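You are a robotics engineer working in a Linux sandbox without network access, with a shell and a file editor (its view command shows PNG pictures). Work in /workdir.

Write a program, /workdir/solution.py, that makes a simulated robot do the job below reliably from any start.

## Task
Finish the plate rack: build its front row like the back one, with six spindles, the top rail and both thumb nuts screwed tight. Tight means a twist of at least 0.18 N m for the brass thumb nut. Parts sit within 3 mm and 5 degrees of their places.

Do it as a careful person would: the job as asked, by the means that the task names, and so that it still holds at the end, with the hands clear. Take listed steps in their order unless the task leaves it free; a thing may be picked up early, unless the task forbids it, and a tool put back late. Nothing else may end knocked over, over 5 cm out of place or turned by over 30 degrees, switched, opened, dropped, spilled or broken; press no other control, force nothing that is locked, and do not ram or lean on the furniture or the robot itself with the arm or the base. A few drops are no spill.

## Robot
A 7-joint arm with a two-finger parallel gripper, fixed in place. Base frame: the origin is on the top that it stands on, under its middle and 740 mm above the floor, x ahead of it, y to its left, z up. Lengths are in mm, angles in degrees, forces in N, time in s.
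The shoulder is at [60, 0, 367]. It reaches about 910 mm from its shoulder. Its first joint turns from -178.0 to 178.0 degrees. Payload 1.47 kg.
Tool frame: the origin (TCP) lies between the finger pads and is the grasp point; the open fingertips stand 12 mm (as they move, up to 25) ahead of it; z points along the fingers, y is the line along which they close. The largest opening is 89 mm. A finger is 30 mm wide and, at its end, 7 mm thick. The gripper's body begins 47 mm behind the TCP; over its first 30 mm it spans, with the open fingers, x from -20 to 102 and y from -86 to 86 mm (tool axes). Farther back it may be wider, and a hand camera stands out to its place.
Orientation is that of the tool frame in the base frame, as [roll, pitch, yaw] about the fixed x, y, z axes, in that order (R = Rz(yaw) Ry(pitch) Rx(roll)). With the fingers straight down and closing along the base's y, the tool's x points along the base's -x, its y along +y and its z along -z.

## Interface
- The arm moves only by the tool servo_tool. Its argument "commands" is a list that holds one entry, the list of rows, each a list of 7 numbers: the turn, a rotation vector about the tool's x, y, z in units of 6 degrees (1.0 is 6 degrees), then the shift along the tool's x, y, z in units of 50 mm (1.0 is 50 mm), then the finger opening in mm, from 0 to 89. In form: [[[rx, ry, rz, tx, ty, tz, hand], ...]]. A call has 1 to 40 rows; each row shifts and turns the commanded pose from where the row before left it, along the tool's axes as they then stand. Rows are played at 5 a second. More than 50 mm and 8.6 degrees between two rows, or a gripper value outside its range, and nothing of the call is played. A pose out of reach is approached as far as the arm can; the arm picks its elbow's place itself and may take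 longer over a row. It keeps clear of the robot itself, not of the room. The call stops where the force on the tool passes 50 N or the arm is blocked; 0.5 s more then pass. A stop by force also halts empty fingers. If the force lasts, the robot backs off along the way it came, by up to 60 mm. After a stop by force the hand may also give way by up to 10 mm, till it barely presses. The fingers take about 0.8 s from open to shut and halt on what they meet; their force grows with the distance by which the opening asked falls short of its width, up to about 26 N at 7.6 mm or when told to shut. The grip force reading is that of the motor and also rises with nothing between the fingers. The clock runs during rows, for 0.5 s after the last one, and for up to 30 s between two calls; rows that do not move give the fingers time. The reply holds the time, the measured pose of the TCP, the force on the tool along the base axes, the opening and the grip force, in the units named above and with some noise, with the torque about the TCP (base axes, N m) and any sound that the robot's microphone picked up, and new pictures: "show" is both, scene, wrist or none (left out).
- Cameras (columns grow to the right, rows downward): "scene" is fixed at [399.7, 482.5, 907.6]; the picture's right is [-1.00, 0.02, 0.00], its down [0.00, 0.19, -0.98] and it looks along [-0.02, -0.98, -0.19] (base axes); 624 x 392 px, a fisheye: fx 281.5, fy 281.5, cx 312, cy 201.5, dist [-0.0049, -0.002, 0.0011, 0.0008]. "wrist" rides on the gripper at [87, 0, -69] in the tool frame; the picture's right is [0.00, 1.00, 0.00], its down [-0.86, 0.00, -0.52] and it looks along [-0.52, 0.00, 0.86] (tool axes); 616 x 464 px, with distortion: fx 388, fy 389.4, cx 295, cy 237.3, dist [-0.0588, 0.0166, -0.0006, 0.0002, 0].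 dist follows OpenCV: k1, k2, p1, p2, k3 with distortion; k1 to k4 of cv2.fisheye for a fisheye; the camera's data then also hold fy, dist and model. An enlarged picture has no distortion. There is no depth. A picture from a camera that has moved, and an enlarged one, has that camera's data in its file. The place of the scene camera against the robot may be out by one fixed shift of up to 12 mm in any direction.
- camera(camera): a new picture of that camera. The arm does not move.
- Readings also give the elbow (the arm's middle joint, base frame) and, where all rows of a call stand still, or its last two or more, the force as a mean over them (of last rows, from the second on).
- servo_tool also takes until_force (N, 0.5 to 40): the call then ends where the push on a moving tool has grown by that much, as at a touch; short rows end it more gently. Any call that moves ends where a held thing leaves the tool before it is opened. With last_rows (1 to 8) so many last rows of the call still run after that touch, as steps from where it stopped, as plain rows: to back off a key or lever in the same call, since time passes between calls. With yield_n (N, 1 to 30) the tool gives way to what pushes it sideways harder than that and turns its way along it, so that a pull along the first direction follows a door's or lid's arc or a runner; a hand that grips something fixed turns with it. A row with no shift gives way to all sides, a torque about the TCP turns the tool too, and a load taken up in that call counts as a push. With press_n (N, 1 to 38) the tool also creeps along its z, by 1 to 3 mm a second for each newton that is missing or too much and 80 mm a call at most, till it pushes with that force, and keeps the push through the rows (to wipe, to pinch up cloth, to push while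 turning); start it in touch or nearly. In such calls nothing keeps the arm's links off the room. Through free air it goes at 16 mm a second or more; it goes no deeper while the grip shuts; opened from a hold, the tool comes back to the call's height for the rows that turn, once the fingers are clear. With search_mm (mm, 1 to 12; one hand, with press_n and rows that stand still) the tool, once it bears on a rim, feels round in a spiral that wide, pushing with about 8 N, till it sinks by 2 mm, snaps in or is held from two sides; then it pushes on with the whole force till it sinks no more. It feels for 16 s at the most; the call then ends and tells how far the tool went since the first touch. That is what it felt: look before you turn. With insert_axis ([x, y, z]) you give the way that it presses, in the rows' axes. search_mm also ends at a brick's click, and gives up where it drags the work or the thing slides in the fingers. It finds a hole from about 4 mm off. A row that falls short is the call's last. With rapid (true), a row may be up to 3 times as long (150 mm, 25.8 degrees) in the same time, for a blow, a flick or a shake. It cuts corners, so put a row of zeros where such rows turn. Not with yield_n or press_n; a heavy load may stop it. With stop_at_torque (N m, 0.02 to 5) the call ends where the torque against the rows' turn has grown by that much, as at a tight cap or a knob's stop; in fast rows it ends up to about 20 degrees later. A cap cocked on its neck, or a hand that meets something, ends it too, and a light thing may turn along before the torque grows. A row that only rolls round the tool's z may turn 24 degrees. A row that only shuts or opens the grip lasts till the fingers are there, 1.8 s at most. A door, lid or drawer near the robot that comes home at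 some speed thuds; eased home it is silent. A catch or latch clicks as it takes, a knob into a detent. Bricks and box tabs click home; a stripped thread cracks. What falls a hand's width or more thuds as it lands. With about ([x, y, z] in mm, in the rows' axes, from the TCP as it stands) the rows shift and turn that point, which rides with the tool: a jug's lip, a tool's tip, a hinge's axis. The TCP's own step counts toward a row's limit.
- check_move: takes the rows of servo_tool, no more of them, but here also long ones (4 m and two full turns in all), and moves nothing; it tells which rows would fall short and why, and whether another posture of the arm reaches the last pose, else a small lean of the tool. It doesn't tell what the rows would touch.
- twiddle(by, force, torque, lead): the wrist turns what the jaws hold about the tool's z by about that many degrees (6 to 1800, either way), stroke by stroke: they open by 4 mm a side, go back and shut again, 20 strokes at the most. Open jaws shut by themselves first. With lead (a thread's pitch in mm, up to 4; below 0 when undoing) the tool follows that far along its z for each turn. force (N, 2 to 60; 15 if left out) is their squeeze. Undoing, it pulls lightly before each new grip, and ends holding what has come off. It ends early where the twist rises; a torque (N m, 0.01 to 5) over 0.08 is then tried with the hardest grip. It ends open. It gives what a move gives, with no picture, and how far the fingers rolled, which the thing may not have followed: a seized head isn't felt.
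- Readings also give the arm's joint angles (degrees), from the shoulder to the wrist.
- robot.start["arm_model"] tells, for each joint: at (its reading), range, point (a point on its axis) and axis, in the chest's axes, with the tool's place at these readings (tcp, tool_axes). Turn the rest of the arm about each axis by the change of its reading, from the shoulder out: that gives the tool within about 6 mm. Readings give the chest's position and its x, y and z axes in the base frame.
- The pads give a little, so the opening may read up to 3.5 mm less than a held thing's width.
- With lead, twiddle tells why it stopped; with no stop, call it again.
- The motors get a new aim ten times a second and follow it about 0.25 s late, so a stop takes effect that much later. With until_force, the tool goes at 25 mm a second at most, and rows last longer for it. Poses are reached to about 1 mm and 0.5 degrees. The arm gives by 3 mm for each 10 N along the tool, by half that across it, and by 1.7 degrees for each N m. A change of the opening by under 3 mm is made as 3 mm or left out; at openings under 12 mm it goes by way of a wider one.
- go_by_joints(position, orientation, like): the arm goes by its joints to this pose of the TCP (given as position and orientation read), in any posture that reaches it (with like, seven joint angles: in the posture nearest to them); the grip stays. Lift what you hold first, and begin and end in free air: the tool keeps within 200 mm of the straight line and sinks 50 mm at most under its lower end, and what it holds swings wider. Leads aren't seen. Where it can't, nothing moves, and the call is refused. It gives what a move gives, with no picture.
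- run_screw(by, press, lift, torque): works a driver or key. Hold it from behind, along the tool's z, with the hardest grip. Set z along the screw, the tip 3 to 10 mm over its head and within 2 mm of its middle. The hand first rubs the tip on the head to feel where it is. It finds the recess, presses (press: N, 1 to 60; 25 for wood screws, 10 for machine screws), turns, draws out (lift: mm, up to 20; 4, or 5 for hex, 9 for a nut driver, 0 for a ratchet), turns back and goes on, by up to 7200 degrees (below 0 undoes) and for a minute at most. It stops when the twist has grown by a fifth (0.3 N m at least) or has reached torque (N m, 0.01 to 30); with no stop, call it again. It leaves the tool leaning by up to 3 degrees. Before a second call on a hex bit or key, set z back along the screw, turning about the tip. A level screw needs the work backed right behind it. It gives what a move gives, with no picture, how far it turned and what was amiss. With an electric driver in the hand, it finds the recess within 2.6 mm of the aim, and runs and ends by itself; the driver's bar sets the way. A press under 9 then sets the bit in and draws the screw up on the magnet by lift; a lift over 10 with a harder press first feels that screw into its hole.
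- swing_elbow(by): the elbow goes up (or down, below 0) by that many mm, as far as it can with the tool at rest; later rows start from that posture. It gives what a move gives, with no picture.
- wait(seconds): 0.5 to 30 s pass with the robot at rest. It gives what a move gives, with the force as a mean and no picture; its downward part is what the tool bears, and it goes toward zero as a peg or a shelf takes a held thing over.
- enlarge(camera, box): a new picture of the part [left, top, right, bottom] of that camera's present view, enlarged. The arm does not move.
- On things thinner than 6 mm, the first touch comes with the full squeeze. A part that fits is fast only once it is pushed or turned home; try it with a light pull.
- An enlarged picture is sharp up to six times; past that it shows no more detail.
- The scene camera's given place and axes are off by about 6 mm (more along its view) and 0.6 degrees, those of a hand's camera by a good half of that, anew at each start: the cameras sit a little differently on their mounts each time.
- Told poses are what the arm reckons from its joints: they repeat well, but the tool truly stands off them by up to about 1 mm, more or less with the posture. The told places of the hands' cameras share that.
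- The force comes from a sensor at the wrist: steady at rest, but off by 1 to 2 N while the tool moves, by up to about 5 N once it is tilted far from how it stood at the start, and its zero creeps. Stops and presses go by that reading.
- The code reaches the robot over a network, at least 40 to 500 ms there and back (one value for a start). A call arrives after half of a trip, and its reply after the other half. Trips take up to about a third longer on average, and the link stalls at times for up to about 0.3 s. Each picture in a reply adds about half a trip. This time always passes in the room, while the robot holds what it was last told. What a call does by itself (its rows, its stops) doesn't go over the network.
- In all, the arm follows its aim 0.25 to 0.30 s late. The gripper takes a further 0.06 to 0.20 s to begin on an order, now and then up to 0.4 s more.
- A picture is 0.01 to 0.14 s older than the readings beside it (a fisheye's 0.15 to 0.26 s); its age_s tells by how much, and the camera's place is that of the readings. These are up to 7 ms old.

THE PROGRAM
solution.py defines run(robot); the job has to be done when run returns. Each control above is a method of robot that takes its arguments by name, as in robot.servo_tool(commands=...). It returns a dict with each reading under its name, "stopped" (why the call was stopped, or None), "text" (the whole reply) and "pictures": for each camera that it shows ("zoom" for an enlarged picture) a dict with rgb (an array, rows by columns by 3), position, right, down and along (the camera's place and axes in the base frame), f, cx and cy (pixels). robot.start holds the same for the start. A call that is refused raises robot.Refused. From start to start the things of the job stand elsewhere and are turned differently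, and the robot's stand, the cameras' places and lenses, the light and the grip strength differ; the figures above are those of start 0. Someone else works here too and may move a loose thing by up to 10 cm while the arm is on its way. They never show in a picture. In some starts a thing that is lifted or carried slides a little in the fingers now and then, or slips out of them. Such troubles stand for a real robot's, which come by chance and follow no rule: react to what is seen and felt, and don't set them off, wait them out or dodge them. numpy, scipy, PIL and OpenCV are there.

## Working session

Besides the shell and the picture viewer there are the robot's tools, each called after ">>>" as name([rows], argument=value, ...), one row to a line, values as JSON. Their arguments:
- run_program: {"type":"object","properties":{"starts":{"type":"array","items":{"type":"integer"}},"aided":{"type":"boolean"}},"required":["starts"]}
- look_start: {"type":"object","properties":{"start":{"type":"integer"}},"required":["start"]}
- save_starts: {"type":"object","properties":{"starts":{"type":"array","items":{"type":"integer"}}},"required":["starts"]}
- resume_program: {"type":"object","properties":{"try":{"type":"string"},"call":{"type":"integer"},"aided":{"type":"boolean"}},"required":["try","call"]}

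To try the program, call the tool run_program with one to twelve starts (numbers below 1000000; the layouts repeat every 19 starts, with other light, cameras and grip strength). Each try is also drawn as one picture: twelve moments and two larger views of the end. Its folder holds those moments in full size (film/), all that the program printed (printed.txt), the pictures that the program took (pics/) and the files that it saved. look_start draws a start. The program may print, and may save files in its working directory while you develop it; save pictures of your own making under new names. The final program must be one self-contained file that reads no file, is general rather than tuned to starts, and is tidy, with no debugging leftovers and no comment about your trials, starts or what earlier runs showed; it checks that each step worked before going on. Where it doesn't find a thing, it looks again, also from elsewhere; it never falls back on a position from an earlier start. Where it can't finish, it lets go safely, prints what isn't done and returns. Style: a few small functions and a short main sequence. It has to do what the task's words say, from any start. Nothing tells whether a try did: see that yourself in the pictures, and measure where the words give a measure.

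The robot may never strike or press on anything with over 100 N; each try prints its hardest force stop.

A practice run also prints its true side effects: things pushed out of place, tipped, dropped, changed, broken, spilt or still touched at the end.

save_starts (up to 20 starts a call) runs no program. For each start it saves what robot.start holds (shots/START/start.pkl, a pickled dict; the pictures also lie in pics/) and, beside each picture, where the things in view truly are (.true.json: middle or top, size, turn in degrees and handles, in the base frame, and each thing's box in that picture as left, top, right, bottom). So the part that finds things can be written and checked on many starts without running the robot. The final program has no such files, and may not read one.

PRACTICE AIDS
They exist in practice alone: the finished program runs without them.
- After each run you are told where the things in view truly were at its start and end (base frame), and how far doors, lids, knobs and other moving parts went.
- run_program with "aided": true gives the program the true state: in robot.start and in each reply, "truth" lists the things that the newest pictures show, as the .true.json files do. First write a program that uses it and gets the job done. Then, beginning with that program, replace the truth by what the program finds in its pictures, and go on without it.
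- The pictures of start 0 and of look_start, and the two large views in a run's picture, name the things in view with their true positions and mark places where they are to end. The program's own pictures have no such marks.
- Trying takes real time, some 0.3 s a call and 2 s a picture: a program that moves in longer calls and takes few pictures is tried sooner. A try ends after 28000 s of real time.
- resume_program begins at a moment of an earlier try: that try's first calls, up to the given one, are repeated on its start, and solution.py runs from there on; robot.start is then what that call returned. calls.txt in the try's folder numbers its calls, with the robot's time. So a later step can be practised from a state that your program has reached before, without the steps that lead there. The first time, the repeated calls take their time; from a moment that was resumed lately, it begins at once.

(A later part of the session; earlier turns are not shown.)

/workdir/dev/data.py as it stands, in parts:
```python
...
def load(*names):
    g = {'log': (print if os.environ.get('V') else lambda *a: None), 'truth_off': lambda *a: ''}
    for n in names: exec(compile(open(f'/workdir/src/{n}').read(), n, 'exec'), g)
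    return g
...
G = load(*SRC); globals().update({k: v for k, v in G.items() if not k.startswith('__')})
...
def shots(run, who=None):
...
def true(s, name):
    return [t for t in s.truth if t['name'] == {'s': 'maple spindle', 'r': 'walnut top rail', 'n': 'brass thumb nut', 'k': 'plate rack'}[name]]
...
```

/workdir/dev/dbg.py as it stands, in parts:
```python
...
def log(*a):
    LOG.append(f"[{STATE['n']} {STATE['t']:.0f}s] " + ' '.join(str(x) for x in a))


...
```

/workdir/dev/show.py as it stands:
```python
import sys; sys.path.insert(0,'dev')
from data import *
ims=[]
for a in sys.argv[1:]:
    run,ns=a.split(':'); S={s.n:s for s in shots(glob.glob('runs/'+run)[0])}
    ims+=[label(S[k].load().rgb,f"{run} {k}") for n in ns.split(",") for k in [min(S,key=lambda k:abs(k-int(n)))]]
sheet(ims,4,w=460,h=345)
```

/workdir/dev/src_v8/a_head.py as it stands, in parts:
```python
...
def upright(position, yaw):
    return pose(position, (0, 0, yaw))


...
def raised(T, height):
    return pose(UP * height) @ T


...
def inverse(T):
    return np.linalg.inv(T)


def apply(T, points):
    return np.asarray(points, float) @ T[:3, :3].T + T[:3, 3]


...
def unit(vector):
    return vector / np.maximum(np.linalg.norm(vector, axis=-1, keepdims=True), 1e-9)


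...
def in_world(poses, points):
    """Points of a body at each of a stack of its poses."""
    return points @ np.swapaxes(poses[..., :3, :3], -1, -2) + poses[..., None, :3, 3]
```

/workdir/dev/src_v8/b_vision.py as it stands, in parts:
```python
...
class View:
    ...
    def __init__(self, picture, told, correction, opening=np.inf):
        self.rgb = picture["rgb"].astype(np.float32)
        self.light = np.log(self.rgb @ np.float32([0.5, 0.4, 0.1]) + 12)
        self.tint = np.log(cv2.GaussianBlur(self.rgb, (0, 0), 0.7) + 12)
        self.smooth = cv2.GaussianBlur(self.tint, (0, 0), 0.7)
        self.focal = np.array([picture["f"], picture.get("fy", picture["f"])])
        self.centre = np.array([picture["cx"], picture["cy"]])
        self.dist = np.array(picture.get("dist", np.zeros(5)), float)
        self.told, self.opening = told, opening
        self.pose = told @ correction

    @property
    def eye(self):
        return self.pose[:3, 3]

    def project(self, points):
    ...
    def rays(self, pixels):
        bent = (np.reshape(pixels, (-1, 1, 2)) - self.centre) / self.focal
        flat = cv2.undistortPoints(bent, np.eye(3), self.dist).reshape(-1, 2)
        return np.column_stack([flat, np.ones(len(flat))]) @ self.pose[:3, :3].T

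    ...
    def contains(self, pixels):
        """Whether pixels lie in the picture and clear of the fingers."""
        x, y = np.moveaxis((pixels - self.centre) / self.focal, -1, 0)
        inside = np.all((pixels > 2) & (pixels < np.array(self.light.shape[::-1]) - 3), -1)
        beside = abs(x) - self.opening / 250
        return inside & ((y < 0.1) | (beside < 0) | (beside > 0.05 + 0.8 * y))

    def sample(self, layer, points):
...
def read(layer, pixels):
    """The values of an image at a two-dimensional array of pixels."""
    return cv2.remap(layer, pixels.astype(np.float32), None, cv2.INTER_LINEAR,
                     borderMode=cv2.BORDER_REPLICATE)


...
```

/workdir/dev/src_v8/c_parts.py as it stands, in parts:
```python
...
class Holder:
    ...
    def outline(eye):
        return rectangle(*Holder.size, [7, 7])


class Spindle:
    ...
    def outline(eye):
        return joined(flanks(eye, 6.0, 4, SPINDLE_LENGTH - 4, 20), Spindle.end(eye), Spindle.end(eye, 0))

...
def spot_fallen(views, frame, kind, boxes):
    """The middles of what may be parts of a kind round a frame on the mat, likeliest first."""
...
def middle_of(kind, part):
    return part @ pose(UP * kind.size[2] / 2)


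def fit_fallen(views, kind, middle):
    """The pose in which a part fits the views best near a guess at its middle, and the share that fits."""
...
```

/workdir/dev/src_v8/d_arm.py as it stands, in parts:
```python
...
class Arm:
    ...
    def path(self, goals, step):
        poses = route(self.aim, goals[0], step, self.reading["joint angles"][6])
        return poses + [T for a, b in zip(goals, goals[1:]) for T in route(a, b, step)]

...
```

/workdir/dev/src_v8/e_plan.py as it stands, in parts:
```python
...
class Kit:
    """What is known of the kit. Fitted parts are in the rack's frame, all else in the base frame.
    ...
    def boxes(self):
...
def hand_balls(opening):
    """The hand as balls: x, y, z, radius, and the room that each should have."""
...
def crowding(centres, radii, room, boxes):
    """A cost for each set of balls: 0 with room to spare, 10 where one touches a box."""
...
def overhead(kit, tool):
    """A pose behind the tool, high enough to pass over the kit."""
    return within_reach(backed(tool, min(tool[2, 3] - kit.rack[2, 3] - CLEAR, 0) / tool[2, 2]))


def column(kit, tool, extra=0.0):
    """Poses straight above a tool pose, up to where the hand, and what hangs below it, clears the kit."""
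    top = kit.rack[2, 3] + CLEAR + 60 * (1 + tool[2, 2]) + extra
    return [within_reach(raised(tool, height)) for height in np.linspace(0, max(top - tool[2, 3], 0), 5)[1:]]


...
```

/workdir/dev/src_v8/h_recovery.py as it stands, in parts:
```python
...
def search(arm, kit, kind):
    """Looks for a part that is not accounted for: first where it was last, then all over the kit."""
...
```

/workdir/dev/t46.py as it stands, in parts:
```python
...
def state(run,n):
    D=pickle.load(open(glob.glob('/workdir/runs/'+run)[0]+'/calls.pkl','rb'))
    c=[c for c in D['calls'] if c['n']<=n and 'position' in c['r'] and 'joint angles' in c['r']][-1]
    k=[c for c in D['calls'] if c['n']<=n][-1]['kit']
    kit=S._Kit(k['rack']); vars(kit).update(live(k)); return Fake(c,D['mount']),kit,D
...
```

```bash
cd /workdir; export OMP_NUM_THREADS=1; python - <<'E'
import glob,re,collections,numpy as np
R=collections.defaultdict(list)
for f in sorted(glob.glob('runs/0[34]*/log.txt')):
    for l in open(f):
        m=re.search(r'fallen (spindle|thumb nut|top rail) ([\d.]+) ([\d.]+) tilt ([-\d.]+) true-seen \[(.*?)\] tilt (\d+)',l)
        if m:
            e=np.linalg.norm([float(x) for x in m[5].split()]); R[m[1],e<4].append((max(float(m[2]),float(m[3])),f[5:8]+f[14:-8],round(e)))
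for k,v in sorted(R.items()):
    v=sorted(v); print(k,len(v)); print('  ',[(a,b) for a,b,e in v[:14]] if k[1] else v[-14:])
E
rm -f pics/m.png; python dev/show.py '046_start170:411,414,417,420' '046_start157:124,127,130,133'
```

```text
('spindle', np.False_) 97
   [(0.33, '046157', 36), (0.33, '046157', 168), (0.33, '046157', 204), (0.33, '046157', 262), (0.34, '031100', 241), (0.35, '046157', 150), (0.35, '046157', 167), (0.35, '046157', 261), (0.35, '046157', 367), (0.37, '046157', 369), (0.4, '031102', 205), (0.4, '042134', 25), (0.41, '046157', 31), (0.43, '046157', 361)]
('spindle', np.True_) 44
   [(0.33, '046157'), (0.34, '046157'), (0.34, '046157'), (0.35, '046157'), (0.35, '046157'), (0.37, '046157'), (0.37, '046157'), (0.37, '046157'), (0.38, '046157'), (0.38, '046157'), (0.39, '046157'), (0.39, '046157'), (0.39, '046157'), (0.41, '042134')]
('thumb nut', np.False_) 37
   [(0.21, '046170', 147), (0.22, '046170', 150), (0.23, '046170', 30), (0.24, '046170', 193), (0.25, '046160', 452), (0.25, '046160', 452), (0.25, '046160', 453), (0.26, '046160', 155), (0.26, '046160', 452), (0.26, '046170', 24), (0.26, '046170', 31), (0.27, '046160', 155), (0.28, '046160', 155), (0.3, '046160', 155)]
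('thumb nut', np.True_) 37
   [(0.42, '046170'), (0.46, '046170'), (0.47, '046170'), (0.53, '046170'), (0.54, '046170'), (0.57, '031104'), (0.57, '035127'), (0.59, '035130'), (0.65, '045146'), (0.68, '035127'), (0.7, '031104'), (0.73, '031104'), (0.73, '046160'), (0.74, '045143')]
('top rail', np.False_) 133
   [(0.31, '031102', 248), (0.31, '031102', 248), (0.32, '031101', 25), (0.33, '031102', 242), (0.33, '031102', 243), (0.34, '031102', 486), (0.35, '031102', 243), (0.35, '031102', 244), (0.39, '031101', 28), (0.41, '031101', 360), (0.63, '031102', 372), (0.63, '031102', 372), (0.63, '031102', 372), (0.64, '031102', 372)]
('top rail', np.True_) 61
   [(0.29, '031101'), (0.3, '031101'), (0.3, '031101'), (0.59, '040132'), (0.6, '033107'), (0.6, '034107'), (0.6, '040132'), (0.6, '040132'), (0.6, '040132'), (0.61, '040132'), (0.61, '040132'), (0.61, '040132'), (0.62, '033107'), (0.62, '033107')]
```

View /workdir/pics/m.png

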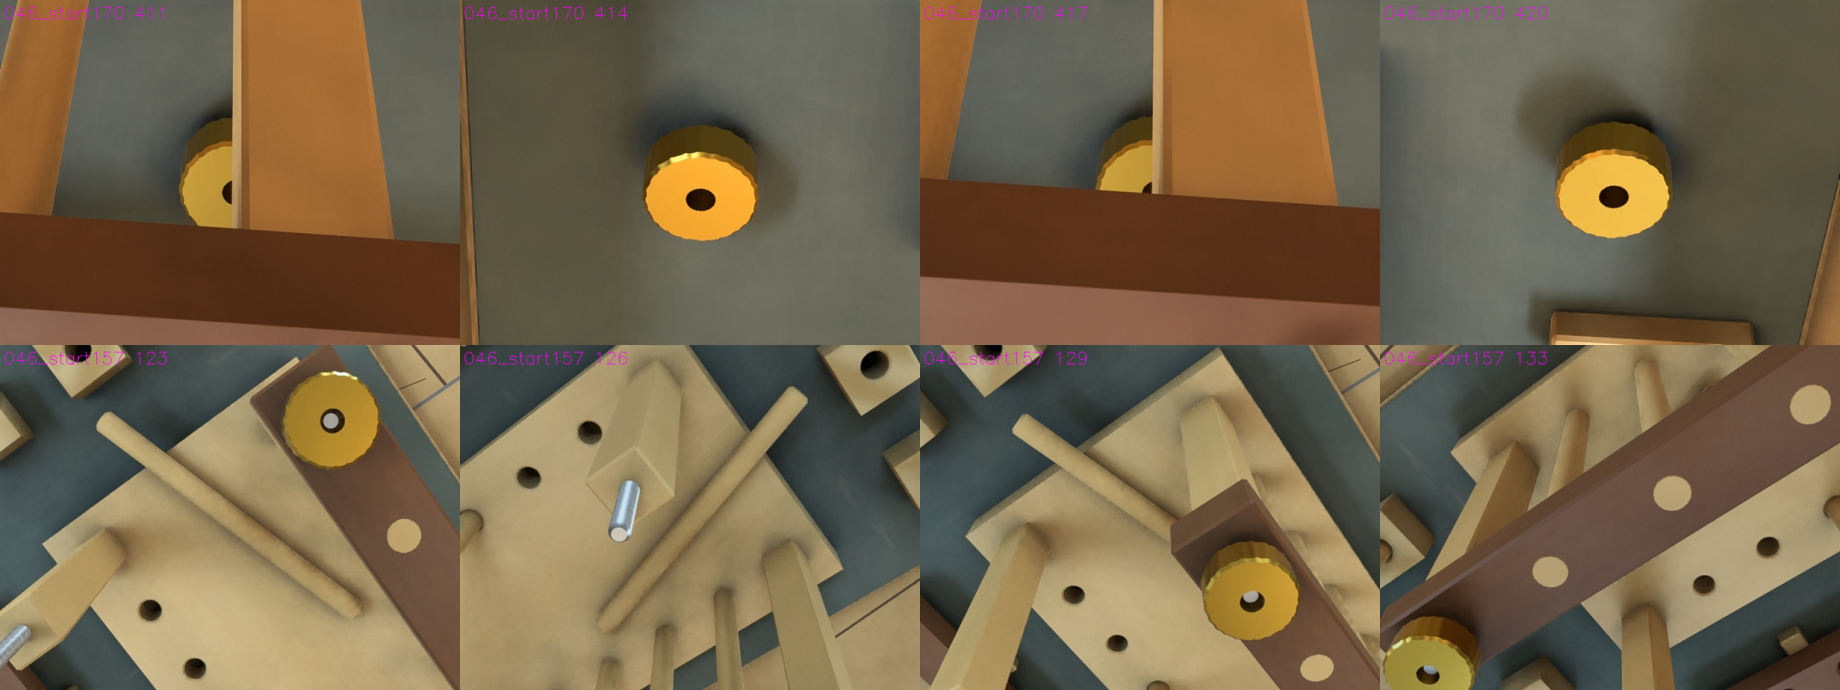

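```bash
cd /workdir; export OMP_NUM_THREADS=1; python - <<'E'
import re
p='src/b_vision.py'; s=open(p).read()
s=s.replace('''        self.told, self.opening = told, opening
        self.pose = told @ correction
''','''        self.told, self.opening = told, opening
        self.pose = told @ correction
        self.covered = np.zeros(self.light.shape, np.uint8)
''')
s=s.replace('''        """Whether pixels lie in the picture and clear of the fingers."""
        x, y = np.moveaxis((pixels - self.centre) / self.focal, -1, 0)
        inside = np.all((pixels > 2) & (pixels < np.array(self.light.shape[::-1]) - 3), -1)
        beside = abs(x) - self.opening / 250
        return inside & ((y < 0.1) | (beside < 0) | (beside > 0.05 + 0.8 * y))
''','''        """Whether pixels lie in the picture, clear of the fingers and of what is covered."""
        x, y = np.moveaxis((pixels - self.centre) / self.focal, -1, 0)
        inside = np.all((pixels > 2) & (pixels < np.array(self.light.shape[::-1]) - 3), -1)
        columns, rows = np.moveaxis(pixels.astype(int) * inside[..., None], -1, 0)
        beside = abs(x) - self.opening / 250
        return inside & (self.covered[rows, columns] == 0) & ((y < 0.1) | (beside < 0) | (beside > 0.05 + 0.8 * y))

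    def cover(self, boxes, level):
        """Leaves out of the picture what the boxes hide of things that lie below a level."""
        for middle, half in boxes:
            corners = apply(middle, (half + 1) * list(product((-1, 1), repeat=3)))
            if corners[:, 2].max() > level:
                corners[:, 2] = np.maximum(corners[:, 2], level)
                cv2.fillConvexPoly(self.covered, cv2.convexHull(self.project(corners).astype(np.int32)), 1)
''')
open(p,'w').write(s)
E
dev/build.sh
cat > dev/t66.py <<'E'
"""bench of fit_fallen on recorded searches, with and without covering"""
import sys; sys.path.insert(0,'dev')
from data import *
import itertools
KINDS={'@Spindle':Spindle,'@Rail':Rail,'@Nut':Nut}
def live(v):
    if isinstance(v,str) and v[:1]=='@': return G[v[1:]]
    if isinstance(v,(list,tuple)): return type(v)(live(x) for x in v)
    if isinstance(v,dict): return {live(a):live(b) for a,b in v.items()}
    return v
def cases(run,limit):
    D=pickle.load(open(run+'/calls.pkl','rb')); C={c['n']:c for c in D['calls']}
    S=[s for s in shots(run) if 'search' in s.who]
    ends=[]
    for l in open(run+'/log.txt'):
        m=re.match(r'\[(\d+) \d+s\] (search|fallen) (spindle|thumb nut|top rail)',l)
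        if m: ends.append((int(m[1]),m[2],{'spindle':Spindle,'thumb nut':Nut,'top rail':Rail}[m[3]]))
    last=0; wide=None; out=[]
    for n,what,kind in ends:
        grp=[s for s in S if last<s.n<=n and (s.cam=='zoom')==(what=='fallen')][-4:]; last=n
        if what=='search': wide=grp; continue
        if len(grp)>1 and wide: out.append((kind,wide,grp,C[n]['kit']))
    return out[:limit]
import re
def guess_for(kind,wide,views,kit):
    A=np.zeros((3,3)); b=np.zeros(3)
    for v in views:
        d=unit(v.rays(np.array(v.light.shape[::-1])/2)[0]); P=np.eye(3)-np.outer(d,d); A+=P; b+=P@v.eye
    c=np.linalg.solve(A,b)
    gs=spot_fallen([s.load() for s in wide],upright((*c[:2],kit.rack[2,3]),0),kind,kit.boxes())
    return min(gs,key=lambda T:np.linalg.norm(T[:3,3]-c),default=None)
if __name__=='__main__':
    store=[]
    for run in sorted(glob.glob('runs/03[1-9]*')+glob.glob('runs/04*')):
        if not os.path.exists(run+'/log.txt'): continue
        try: cs=cases(run,8)
        except Exception as e: print(run,'skip',e); continue
        for kind,wide,grp,k in cs:
            kit=Kit(k['rack']); vars(kit).update(live(k)); views=[s.load() for s in grp]
            g=guess_for(kind,wide,views,kit)
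            if g is None: continue
            ts=true(grp[-1],{Spindle:'s',Nut:'n',Rail:'r'}[kind])
            store.append(dict(run=run,kind=kind.__name__,ns=[s.n for s in grp],guess=g,boxes=kit.boxes(),rack=kit.rack,truth=[t['centre'] for s in grp for t in true(s,{Spindle:'s',Nut:'n',Rail:'r'}[kind])]))
        print(run,len(store),flush=True)
    pickle.dump(store,open('dev/fallen.pkl','wb'))
E
timeout 570 python dev/t66.py | tail -3
```

```text
1725 solution.py
runs/046_start159 126
runs/046_start160 134
runs/046_start170 142
```

```bash
cd /workdir; export OMP_NUM_THREADS=1; cat > dev/t67.py <<'E'
import sys; sys.path.insert(0,'dev')
from data import *
store=pickle.load(open('dev/fallen.pkl','rb')); part=int(sys.argv[1]); cache={}; out=[]
for i,c in enumerate(store):
    if i%2!=part: continue
    if c['run'] not in cache: cache={c['run']:{s.n:s for s in shots(c['run'])}}
    kind=G[c['kind']]; row=[]
    for mode in sys.argv[2].split(','):
        views=[cache[c['run']][n].load() for n in c['ns']]
        if mode!='0':
            for v in views: v.cover(c['boxes'],c['guess'][2,3]+15)
        T,share=fit_fallen(views,kind,c['guess']); m=middle_of(kind,T)[:3,3]
        err=min([np.linalg.norm(m-t) for t in c['truth']],default=999)
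        seen=np.mean([v.contains(v.project(apply(T,kind.outline(apply(inverse(T),v.eye))[0]))).mean() for v in views])
        row.append((round(float(share),2),round(float(err)),round(float(seen),2),int(crowding(m[None],0,2,c['boxes'])>0)))
    out.append((c['kind'],i,c['run'][5:],c['ns'][-1],row))
pickle.dump(out,open(f'dev/fallen_{part}.pkl','wb'))
E
cat > dev/t68.py <<'E'
import pickle
R=pickle.load(open('dev/fallen_0.pkl','rb'))+pickle.load(open('dev/fallen_1.pkl','rb'))
for kind in ('Spindle','Nut','Rail'):
    for m in range(len(R[0][4])):
        rows=[(r[4][m],r[1]) for r in R if r[0]==kind and not r[4][m][3]]
        good=sorted((a[0],a[2],i) for a,i in rows if a[1]<5); bad=sorted((a[0],a[2],a[1],i) for a,i in rows if a[1]>=5)
        print(kind,m,len(good),'true',good[:7],'\n     false',len(bad),bad[-6:])
E
(timeout 560 python dev/t67.py 0 0,1 & timeout 560 python dev/t67.py 1 0,1; wait); python dev/t68.py
```

```text
Traceback (most recent call last):
  File "/workdir/dev/t68.py", line 2, in <module>
    R=pickle.load(open('dev/fallen_0.pkl','rb'))+pickle.load(open('dev/fallen_1.pkl','rb'))
                  ~~~~^^^^^^^^^^^^^^^^^^^^^^^^^
FileNotFoundError: [Errno 2] No such file or directory: 'dev/fallen_0.pkl'
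```

```bash
cd /workdir; export OMP_NUM_THREADS=1; (python dev/t67.py 0 0,1 & python dev/t67.py 1 0,1; wait); python dev/t68.py
```

```text
Still running in the background as job /tmp/bash_jobs.1000/4548c65b19bd (pid 12551).
```

```bash
cat /tmp/bash_jobs.1000/4548c65b19bd/stdout /tmp/bash_jobs.1000/4548c65b19bd/stderr
```

```text
Spindle 0 22 true [(0.35, 1.0, 118), (0.39, 1.0, 123), (0.44, 1.0, 0), (0.46, 1.0, 88), (0.47, 1.0, 16), (0.5, 1.0, 22), (0.51, 1.0, 9)] 
     false 19 [(0.32, 0.98, 263, 20), (0.32, 1.0, 99, 89), (0.33, 1.0, 36, 119), (0.35, 1.0, 241, 2), (0.37, 0.78, 369, 124), (0.4, 0.87, 205, 23)]
Spindle 1 22 true [(0.44, 1.0, 0), (0.46, 1.0, 88), (0.51, 0.63, 118), (0.51, 1.0, 9), (0.53, 1.0, 3), (0.55, 0.88, 8), (0.58, 0.74, 16)] 
     false 19 [(0.35, 1.0, 241, 2), (0.36, 0.3, 26, 19), (0.37, 0.78, 369, 124), (0.4, 0.87, 205, 23), (0.44, 0.47, 264, 21), (0.45, 0.39, 262, 20)]
Nut 0 28 true [(0.42, 1.0, 135), (0.54, 1.0, 134), (0.55, 1.0, 66), (0.57, 1.0, 36), (0.59, 1.0, 69), (0.66, 1.0, 109), (0.68, 1.0, 65)] 
     false 11 [(0.24, 1.0, 454, 133), (0.25, 1.0, 31, 136), (0.26, 1.0, 455, 128), (0.29, 1.0, 156, 129), (0.41, 1.0, 8, 85), (0.54, 1.0, 9, 107)]
Nut 1 29 true [(0.49, 0.96, 85), (0.55, 1.0, 66), (0.57, 1.0, 36), (0.61, 0.55, 135), (0.65, 0.79, 134), (0.68, 1.0, 65), (0.69, 1.0, 108)] 
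     false 10 [(0.13, 0.97, 182, 141), (0.24, 1.0, 454, 133), (0.26, 1.0, 455, 128), (0.4, 0.47, 156, 129), (0.4, 0.5, 27, 136), (0.54, 1.0, 9, 107)]
Rail 0 42 true [(0.29, 0.98, 10), (0.58, 0.98, 57), (0.58, 1.0, 81), (0.6, 0.98, 61), (0.6, 1.0, 82), (0.6, 1.0, 83), (0.6, 1.0, 84)] 
     false 2 [(0.23, 0.98, 90, 14), (0.28, 0.98, 32, 11)]
Rail 1 42 true [(0.32, 0.81, 10), (0.58, 0.98, 57), (0.6, 0.98, 61), (0.61, 0.99, 79), (0.62, 0.97, 62), (0.62, 0.98, 56), (0.62, 0.98, 58)] 
     false 2 [(0.25, 0.79, 92, 14), (0.29, 0.81, 32, 11)]
```

```bash
cd /workdir; export OMP_NUM_THREADS=1; cat > dev/t69.py <<'E'
import sys; sys.path.insert(0,'dev')
from t46 import *
arm,kit,D=state('046_start160',395); arm.opening=42
balls=hand_balls(42)
def cost(goals):
    c=in_world(np.array(arm.path(goals,10)),balls[:,:3]); return crowding(c,*balls[:,3:].T,kit.boxes())
print(cost(column(kit,arm.aim)).round(1))
for h in (0,25,60): print(h,cost([raised(arm.aim,h),overhead(kit,raised(arm.aim,h))]).round(1))
c=in_world(arm.aim[None],balls[:,:3])[0]
for b,p in zip(balls,apply(inverse(kit.rack),c)):
    v=crowding(apply(kit.rack,p)[None],b[3],b[4],kit.boxes())
    if v>0.3: print(b,p,v)
print(apply(inverse(kit.rack),arm.aim[:3,3]))
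E
python dev/t69.py; python - <<'E'
import pickle,numpy as np
b=pickle.load(open('/workdir/dev/body.pkl','rb')); print(type(b), len(b))
E
sed -n 1,40p dev/exp_body.py
```

```text
[  2.7   0.1   0.7  32.2  38.9 220.4 220.4 220.4 220.4 220.4 220.4 220.4 220.4 220.4 401.7 647.7 215.   23.5   0.    0.    0.    0.    0.    0.    0. ]
0 [0. 0. 0. 0. 0. 0. 0. 0. 0. 0. 0. 0. 0. 0. 0. 0. 0. 0. 0. 0. 0. 0. 0. 0. 0.]
25 [0. 0. 0. 0. 0. 0. 0. 0. 0. 0. 0. 0. 0. 0. 0. 0. 0. 0. 0. 0. 0. 0. 0. 0.]
60 [0.  0.  0.1 0.5 0.9 0.9 0.3 0.  0.  0.  0.  0.  0.  0.  0.  0.  0.  0.  0.  0.  0.  0.  0. ]
[ 165.8 -117.9   38. ]
<class 'list'> 300


def body_map(arm, kit):
    part = kit.parts(Rail)[0]
    arm.grip(35)
    out = []
    rng = np.random.default_rng(0)
    for _ in range(300):
        flip, x, lean, roll, low = rng.choice([0, 180]), rng.uniform(-90, 90), rng.uniform(-40, 40), rng.uniform(-20, 20), rng.uniform(-7, 4)
        g = pose((rng.uniform(-15, 25), 0, 0)) @ part @ upright((0, 0, 0), flip) @ pinch(x, low, lean, roll)
        h = raised(g, 80)
        poses = arm.path([overhead(kit, h), h], 60) + [raised(g, z) for z in (60, 40, 30, 20, 10, 0)]
        if len(poses) > 40: continue
        text = arm.robot.check_move(commands=[arm.rows(poses)])['text']
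        out.append((g, (flip, x, lean, roll, low), len(poses), text))
    STATE['extra'] = out
```

```bash
cd /workdir; export OMP_NUM_THREADS=1; cat dev/moved.py | head -30; python dev/moved.py 2>&1 | tail -40; cat dev/t47.py | head -40
```

```text
import pickle,glob,sys,numpy as np
for run in sys.argv[1:]:
    D=pickle.load(open(run+'/calls.pkl','rb')); prev=None; tcp=None; out=[]
    for c in D['calls']:
        if c['name']=='start' and c['n']: continue
        T=c['r'].get('truth'); tcp=np.array(c['r'].get('position',tcp))
        if not T: continue
        for name in {t['name'] for t in T}:
            cur=[t for t in T if t['name']==name]
            old=[t for t in (prev or []) if t['name']==name]
            if len(old)!=len(cur): continue
            for a,b in zip(old,cur):
                d=np.linalg.norm(np.subtract(a['centre'],b['centre']))
                if d>3 and c['r'].get('finger_force',0)<5 and not any(np.linalg.norm(np.subtract(b['centre'],o['centre']))<3 for o in old) and 'hinge' not in name:
                    out.append(f"  {c['n']} {c['who'][:3]} {name} {a['centre']}->{b['centre']} tilt {b['tilt']} tcp {tcp}")
        prev=T
    print(run,*out[:4],sep='\n' if out else ' ')
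"""coverage of the regrasp planner on plausible landing poses"""
import sys; sys.path.insert(0,'/workdir/dev'); from t46 import *
LAY={}
for d in sorted(glob.glob('/workdir/runs/0[23]*/calls.pkl')):
    st=int(d.split('start')[1].split('/')[0])
    if int(d.split('/')[-2][:3])>=22 and st%19 not in LAY: LAY[st%19]=d
def layout(k,cache={}):
    if k not in cache:
        D=pickle.load(open(LAY[k],'rb')); cs=[c for c in D['calls'] if c.get('kit') and c['kit'].get('holders') and 'joint angles' in c['r']]
        cache[k]=(cs[0],D['mount'])
    c,m=cache[k]; kit=S._Kit(c['kit']['rack']); st=live(c['kit'])
    kit.board,kit.holders,kit.loose=st['board'],st['holders'],list(st['loose'])
    arm=Fake(c,m); arm.aim=overhead(kit,viewpoint(arm,kit.rack[:3,3],340)); return arm,kit
def free(kit,kind,T,r):
    pts=apply(T,np.linspace((0,0,r),(0,0,kind.size[2]-r),20)); return crowding(pts,r-.6,.1,kit.boxes())==0
def spindle_case(rng,k):
    arm,kit=layout(k); n=rng.integers(0,6); order=(2,1,0,3,4,5)
    for i in range(n+1):
        x=ROW[order[i]]; ps=kit.parts(Spindle)
        if ps: kit.forget(min(ps,key=lambda T:distance(T,kit.rack@pose((np.sign(x)*500,-10,0)))))
        if i<n: kit.fitted.append((Spindle,pose((x,FRONT,HOLE_FLOOR))))
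    side=np.sign(ROW[order[n]])
    while True:
        u=rng.uniform()
        if u<.6: c,a=(side*rng.uniform(-60,150),rng.uniform(-45,45),28),rng.normal(0,15)
        elif u<.8: c,a=(side*rng.uniform(178,215),rng.uniform(-90,70),6),rng.normal(90,15)
        else: c,a=(side*rng.uniform(0,160),rng.uniform(-80,60),28),rng.uniform(0,180)
        T=kit.rack@upright(c,a)@pose(turn=(0,90,0))@pose(-UP*86)
        if free(kit,Spindle,T,6): return arm,kit,T,(n,np.round(c).tolist(),round(a))
def nut_case(rng,k):
    arm,kit=layout(k); side=rng.choice([-1,1])
    kit.loose=[(Nut,T) for T in kit.parts(Nut) if apply(inverse(kit.rack),T[:3,3])[0]>0 and side<0]
    kit.fitted+=[(Spindle,pose((x,FRONT,HOLE_FLOOR))) for x in ROW]+[(Rail,pose((0,FRONT,160)))]
    while True:
        c=np.array([side*rng.uniform(120,290),rng.uniform(-190,-20),8.]); c[2]+=22*(abs(c[0])<165 and c[1]>-80)
        tilt=rng.choice([0,180],p=[.65,.35]); T=kit.rack@pose(c,(tilt,0,0))@pose(-UP*8)
        if crowding(apply(T,circle(12.5,UP*8)[0]),0,.1,kit.boxes())==0: return arm,kit,T,(c.round().tolist(),int(tilt))
if __name__=='__main__':
    kind={'s':Spindle,'n':Nut}[sys.argv[1]]; ok=0; N=range(int(sys.argv[2]),int(sys.argv[3])); t=time.time()
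    for i in N:
```

```bash
cd /workdir; export OMP_NUM_THREADS=1; cat > dev/t70.py <<'E'
"""where the other person put things, in the rack's frame"""
import pickle,glob,sys,numpy as np
n=0; seenstarts=set()
for run in sorted(glob.glob('runs/0[1-9]*')):
    try: D=pickle.load(open(run+'/calls.pkl','rb'))
    except Exception: continue
    st=int(run.split('start')[1])
    prev={}; held=False; out=[]; rack=None; last_force=-99; tcp=None
    for c in D['calls']:
        if c.get('kit'): rack=np.linalg.inv(c['kit']['rack'])
        if 'position' in c['r']: tcp=np.array(c['r']['position'])
        if c['r'].get('finger_force',0)>5 and c['r'].get('opening',0)>5: prev={}; continue
        T=c['r'].get('truth')
        if not T or rack is None: continue
        for name in ('brass thumb nut','walnut top rail','maple spindle'):
            cur=[t for t in T if t['name']==name]; old=prev.get(name)
            if old and len(old)==len(cur):
                for a,b in zip(old,cur):
                    d=np.linalg.norm(np.subtract(a['centre'],b['centre']))
                    if d>8 and abs(a['centre'][2]-b['centre'][2])<12 and not any(np.linalg.norm(np.subtract(b['centre'],o['centre']))<3 for o in old) and not a['tilt']:
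                        f=lambda p:(rack@[*p,1])[:3].round().astype(int).tolist()
                        out.append(f"{name.split()[-1]} {f(a['centre'])}->{f(b['centre'])} d{d:.0f} turn {b['yaw']-a['yaw']:.0f} tilt {b['tilt']} call {c['n']} {c['who'][1:3]}")
            if cur: prev[name]=cur
    if out and st not in seenstarts: print(run[5:],st%19,*out[:2],sep=' | '); seenstarts.add(st)
E
python dev/t70.py | cut -c1-220
```

```text
022_start30 | 11 | nut [-231, -175, 7]->[249, -146, 7] d480 turn 0 tilt 0 call 23 ['look_from', 'survey'] | nut [-231, -175, 7]->[249, -146, 7] d480 turn 0 tilt 0 call 122 ['take', 'fit_spindle']
025_start8 | 8 | nut [-220, -165, 8]->[-259, -114, 8] d65 turn -1 tilt 0 call 226 ['feel_down', 'take']
029_start11 | 11 | nut [-230, -175, 8]->[-191, -192, 8] d42 turn 1 tilt 0 call 47 ['move', 'place']
035_start124 | 10 | nut [241, -149, 9]->[176, -131, 9] d68 turn 15 tilt 0 call 304 ['feel_down', 'close_on']
035_start130 | 16 | nut [-241, -150, 8]->[-176, -131, 8] d68 turn 1 tilt 0 call 270 ['move', 'place']
042_start132 | 18 | nut [147, -61, 187]->[151, -52, 187] d10 turn 2 tilt 0 call 399 ['move', 'rise'] | spindle [63, -61, 91]->[67, -54, 91] d8 turn 2 tilt 0 call 399 ['move', 'rise']
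045_start146 | 13 | nut [-233, -170, 7]->[-175, -135, 7] d68 turn 4 tilt 0 call 283 ['move', 'place']
045_start151 | 18 | nut [-258, -138, 12]->[-194, -159, 12] d68 turn 2 tilt 0 call 527 ['move', 'hover_over']
046_start160 | 8 | nut [239, -151, 8]->[155, -119, 8] d90 turn 0 tilt 0 call 348 ['move', 'place'] | nut [-147, -60, 186]->[-151, -69, 187] d10 turn -5 tilt 3 call 396 ['move', 'rise']
046_start170 | 18 | nut [241, -152, 9]->[143, -140, 9] d99 turn -4 tilt 0 call 387 ['feel_down', 'close_on']
```

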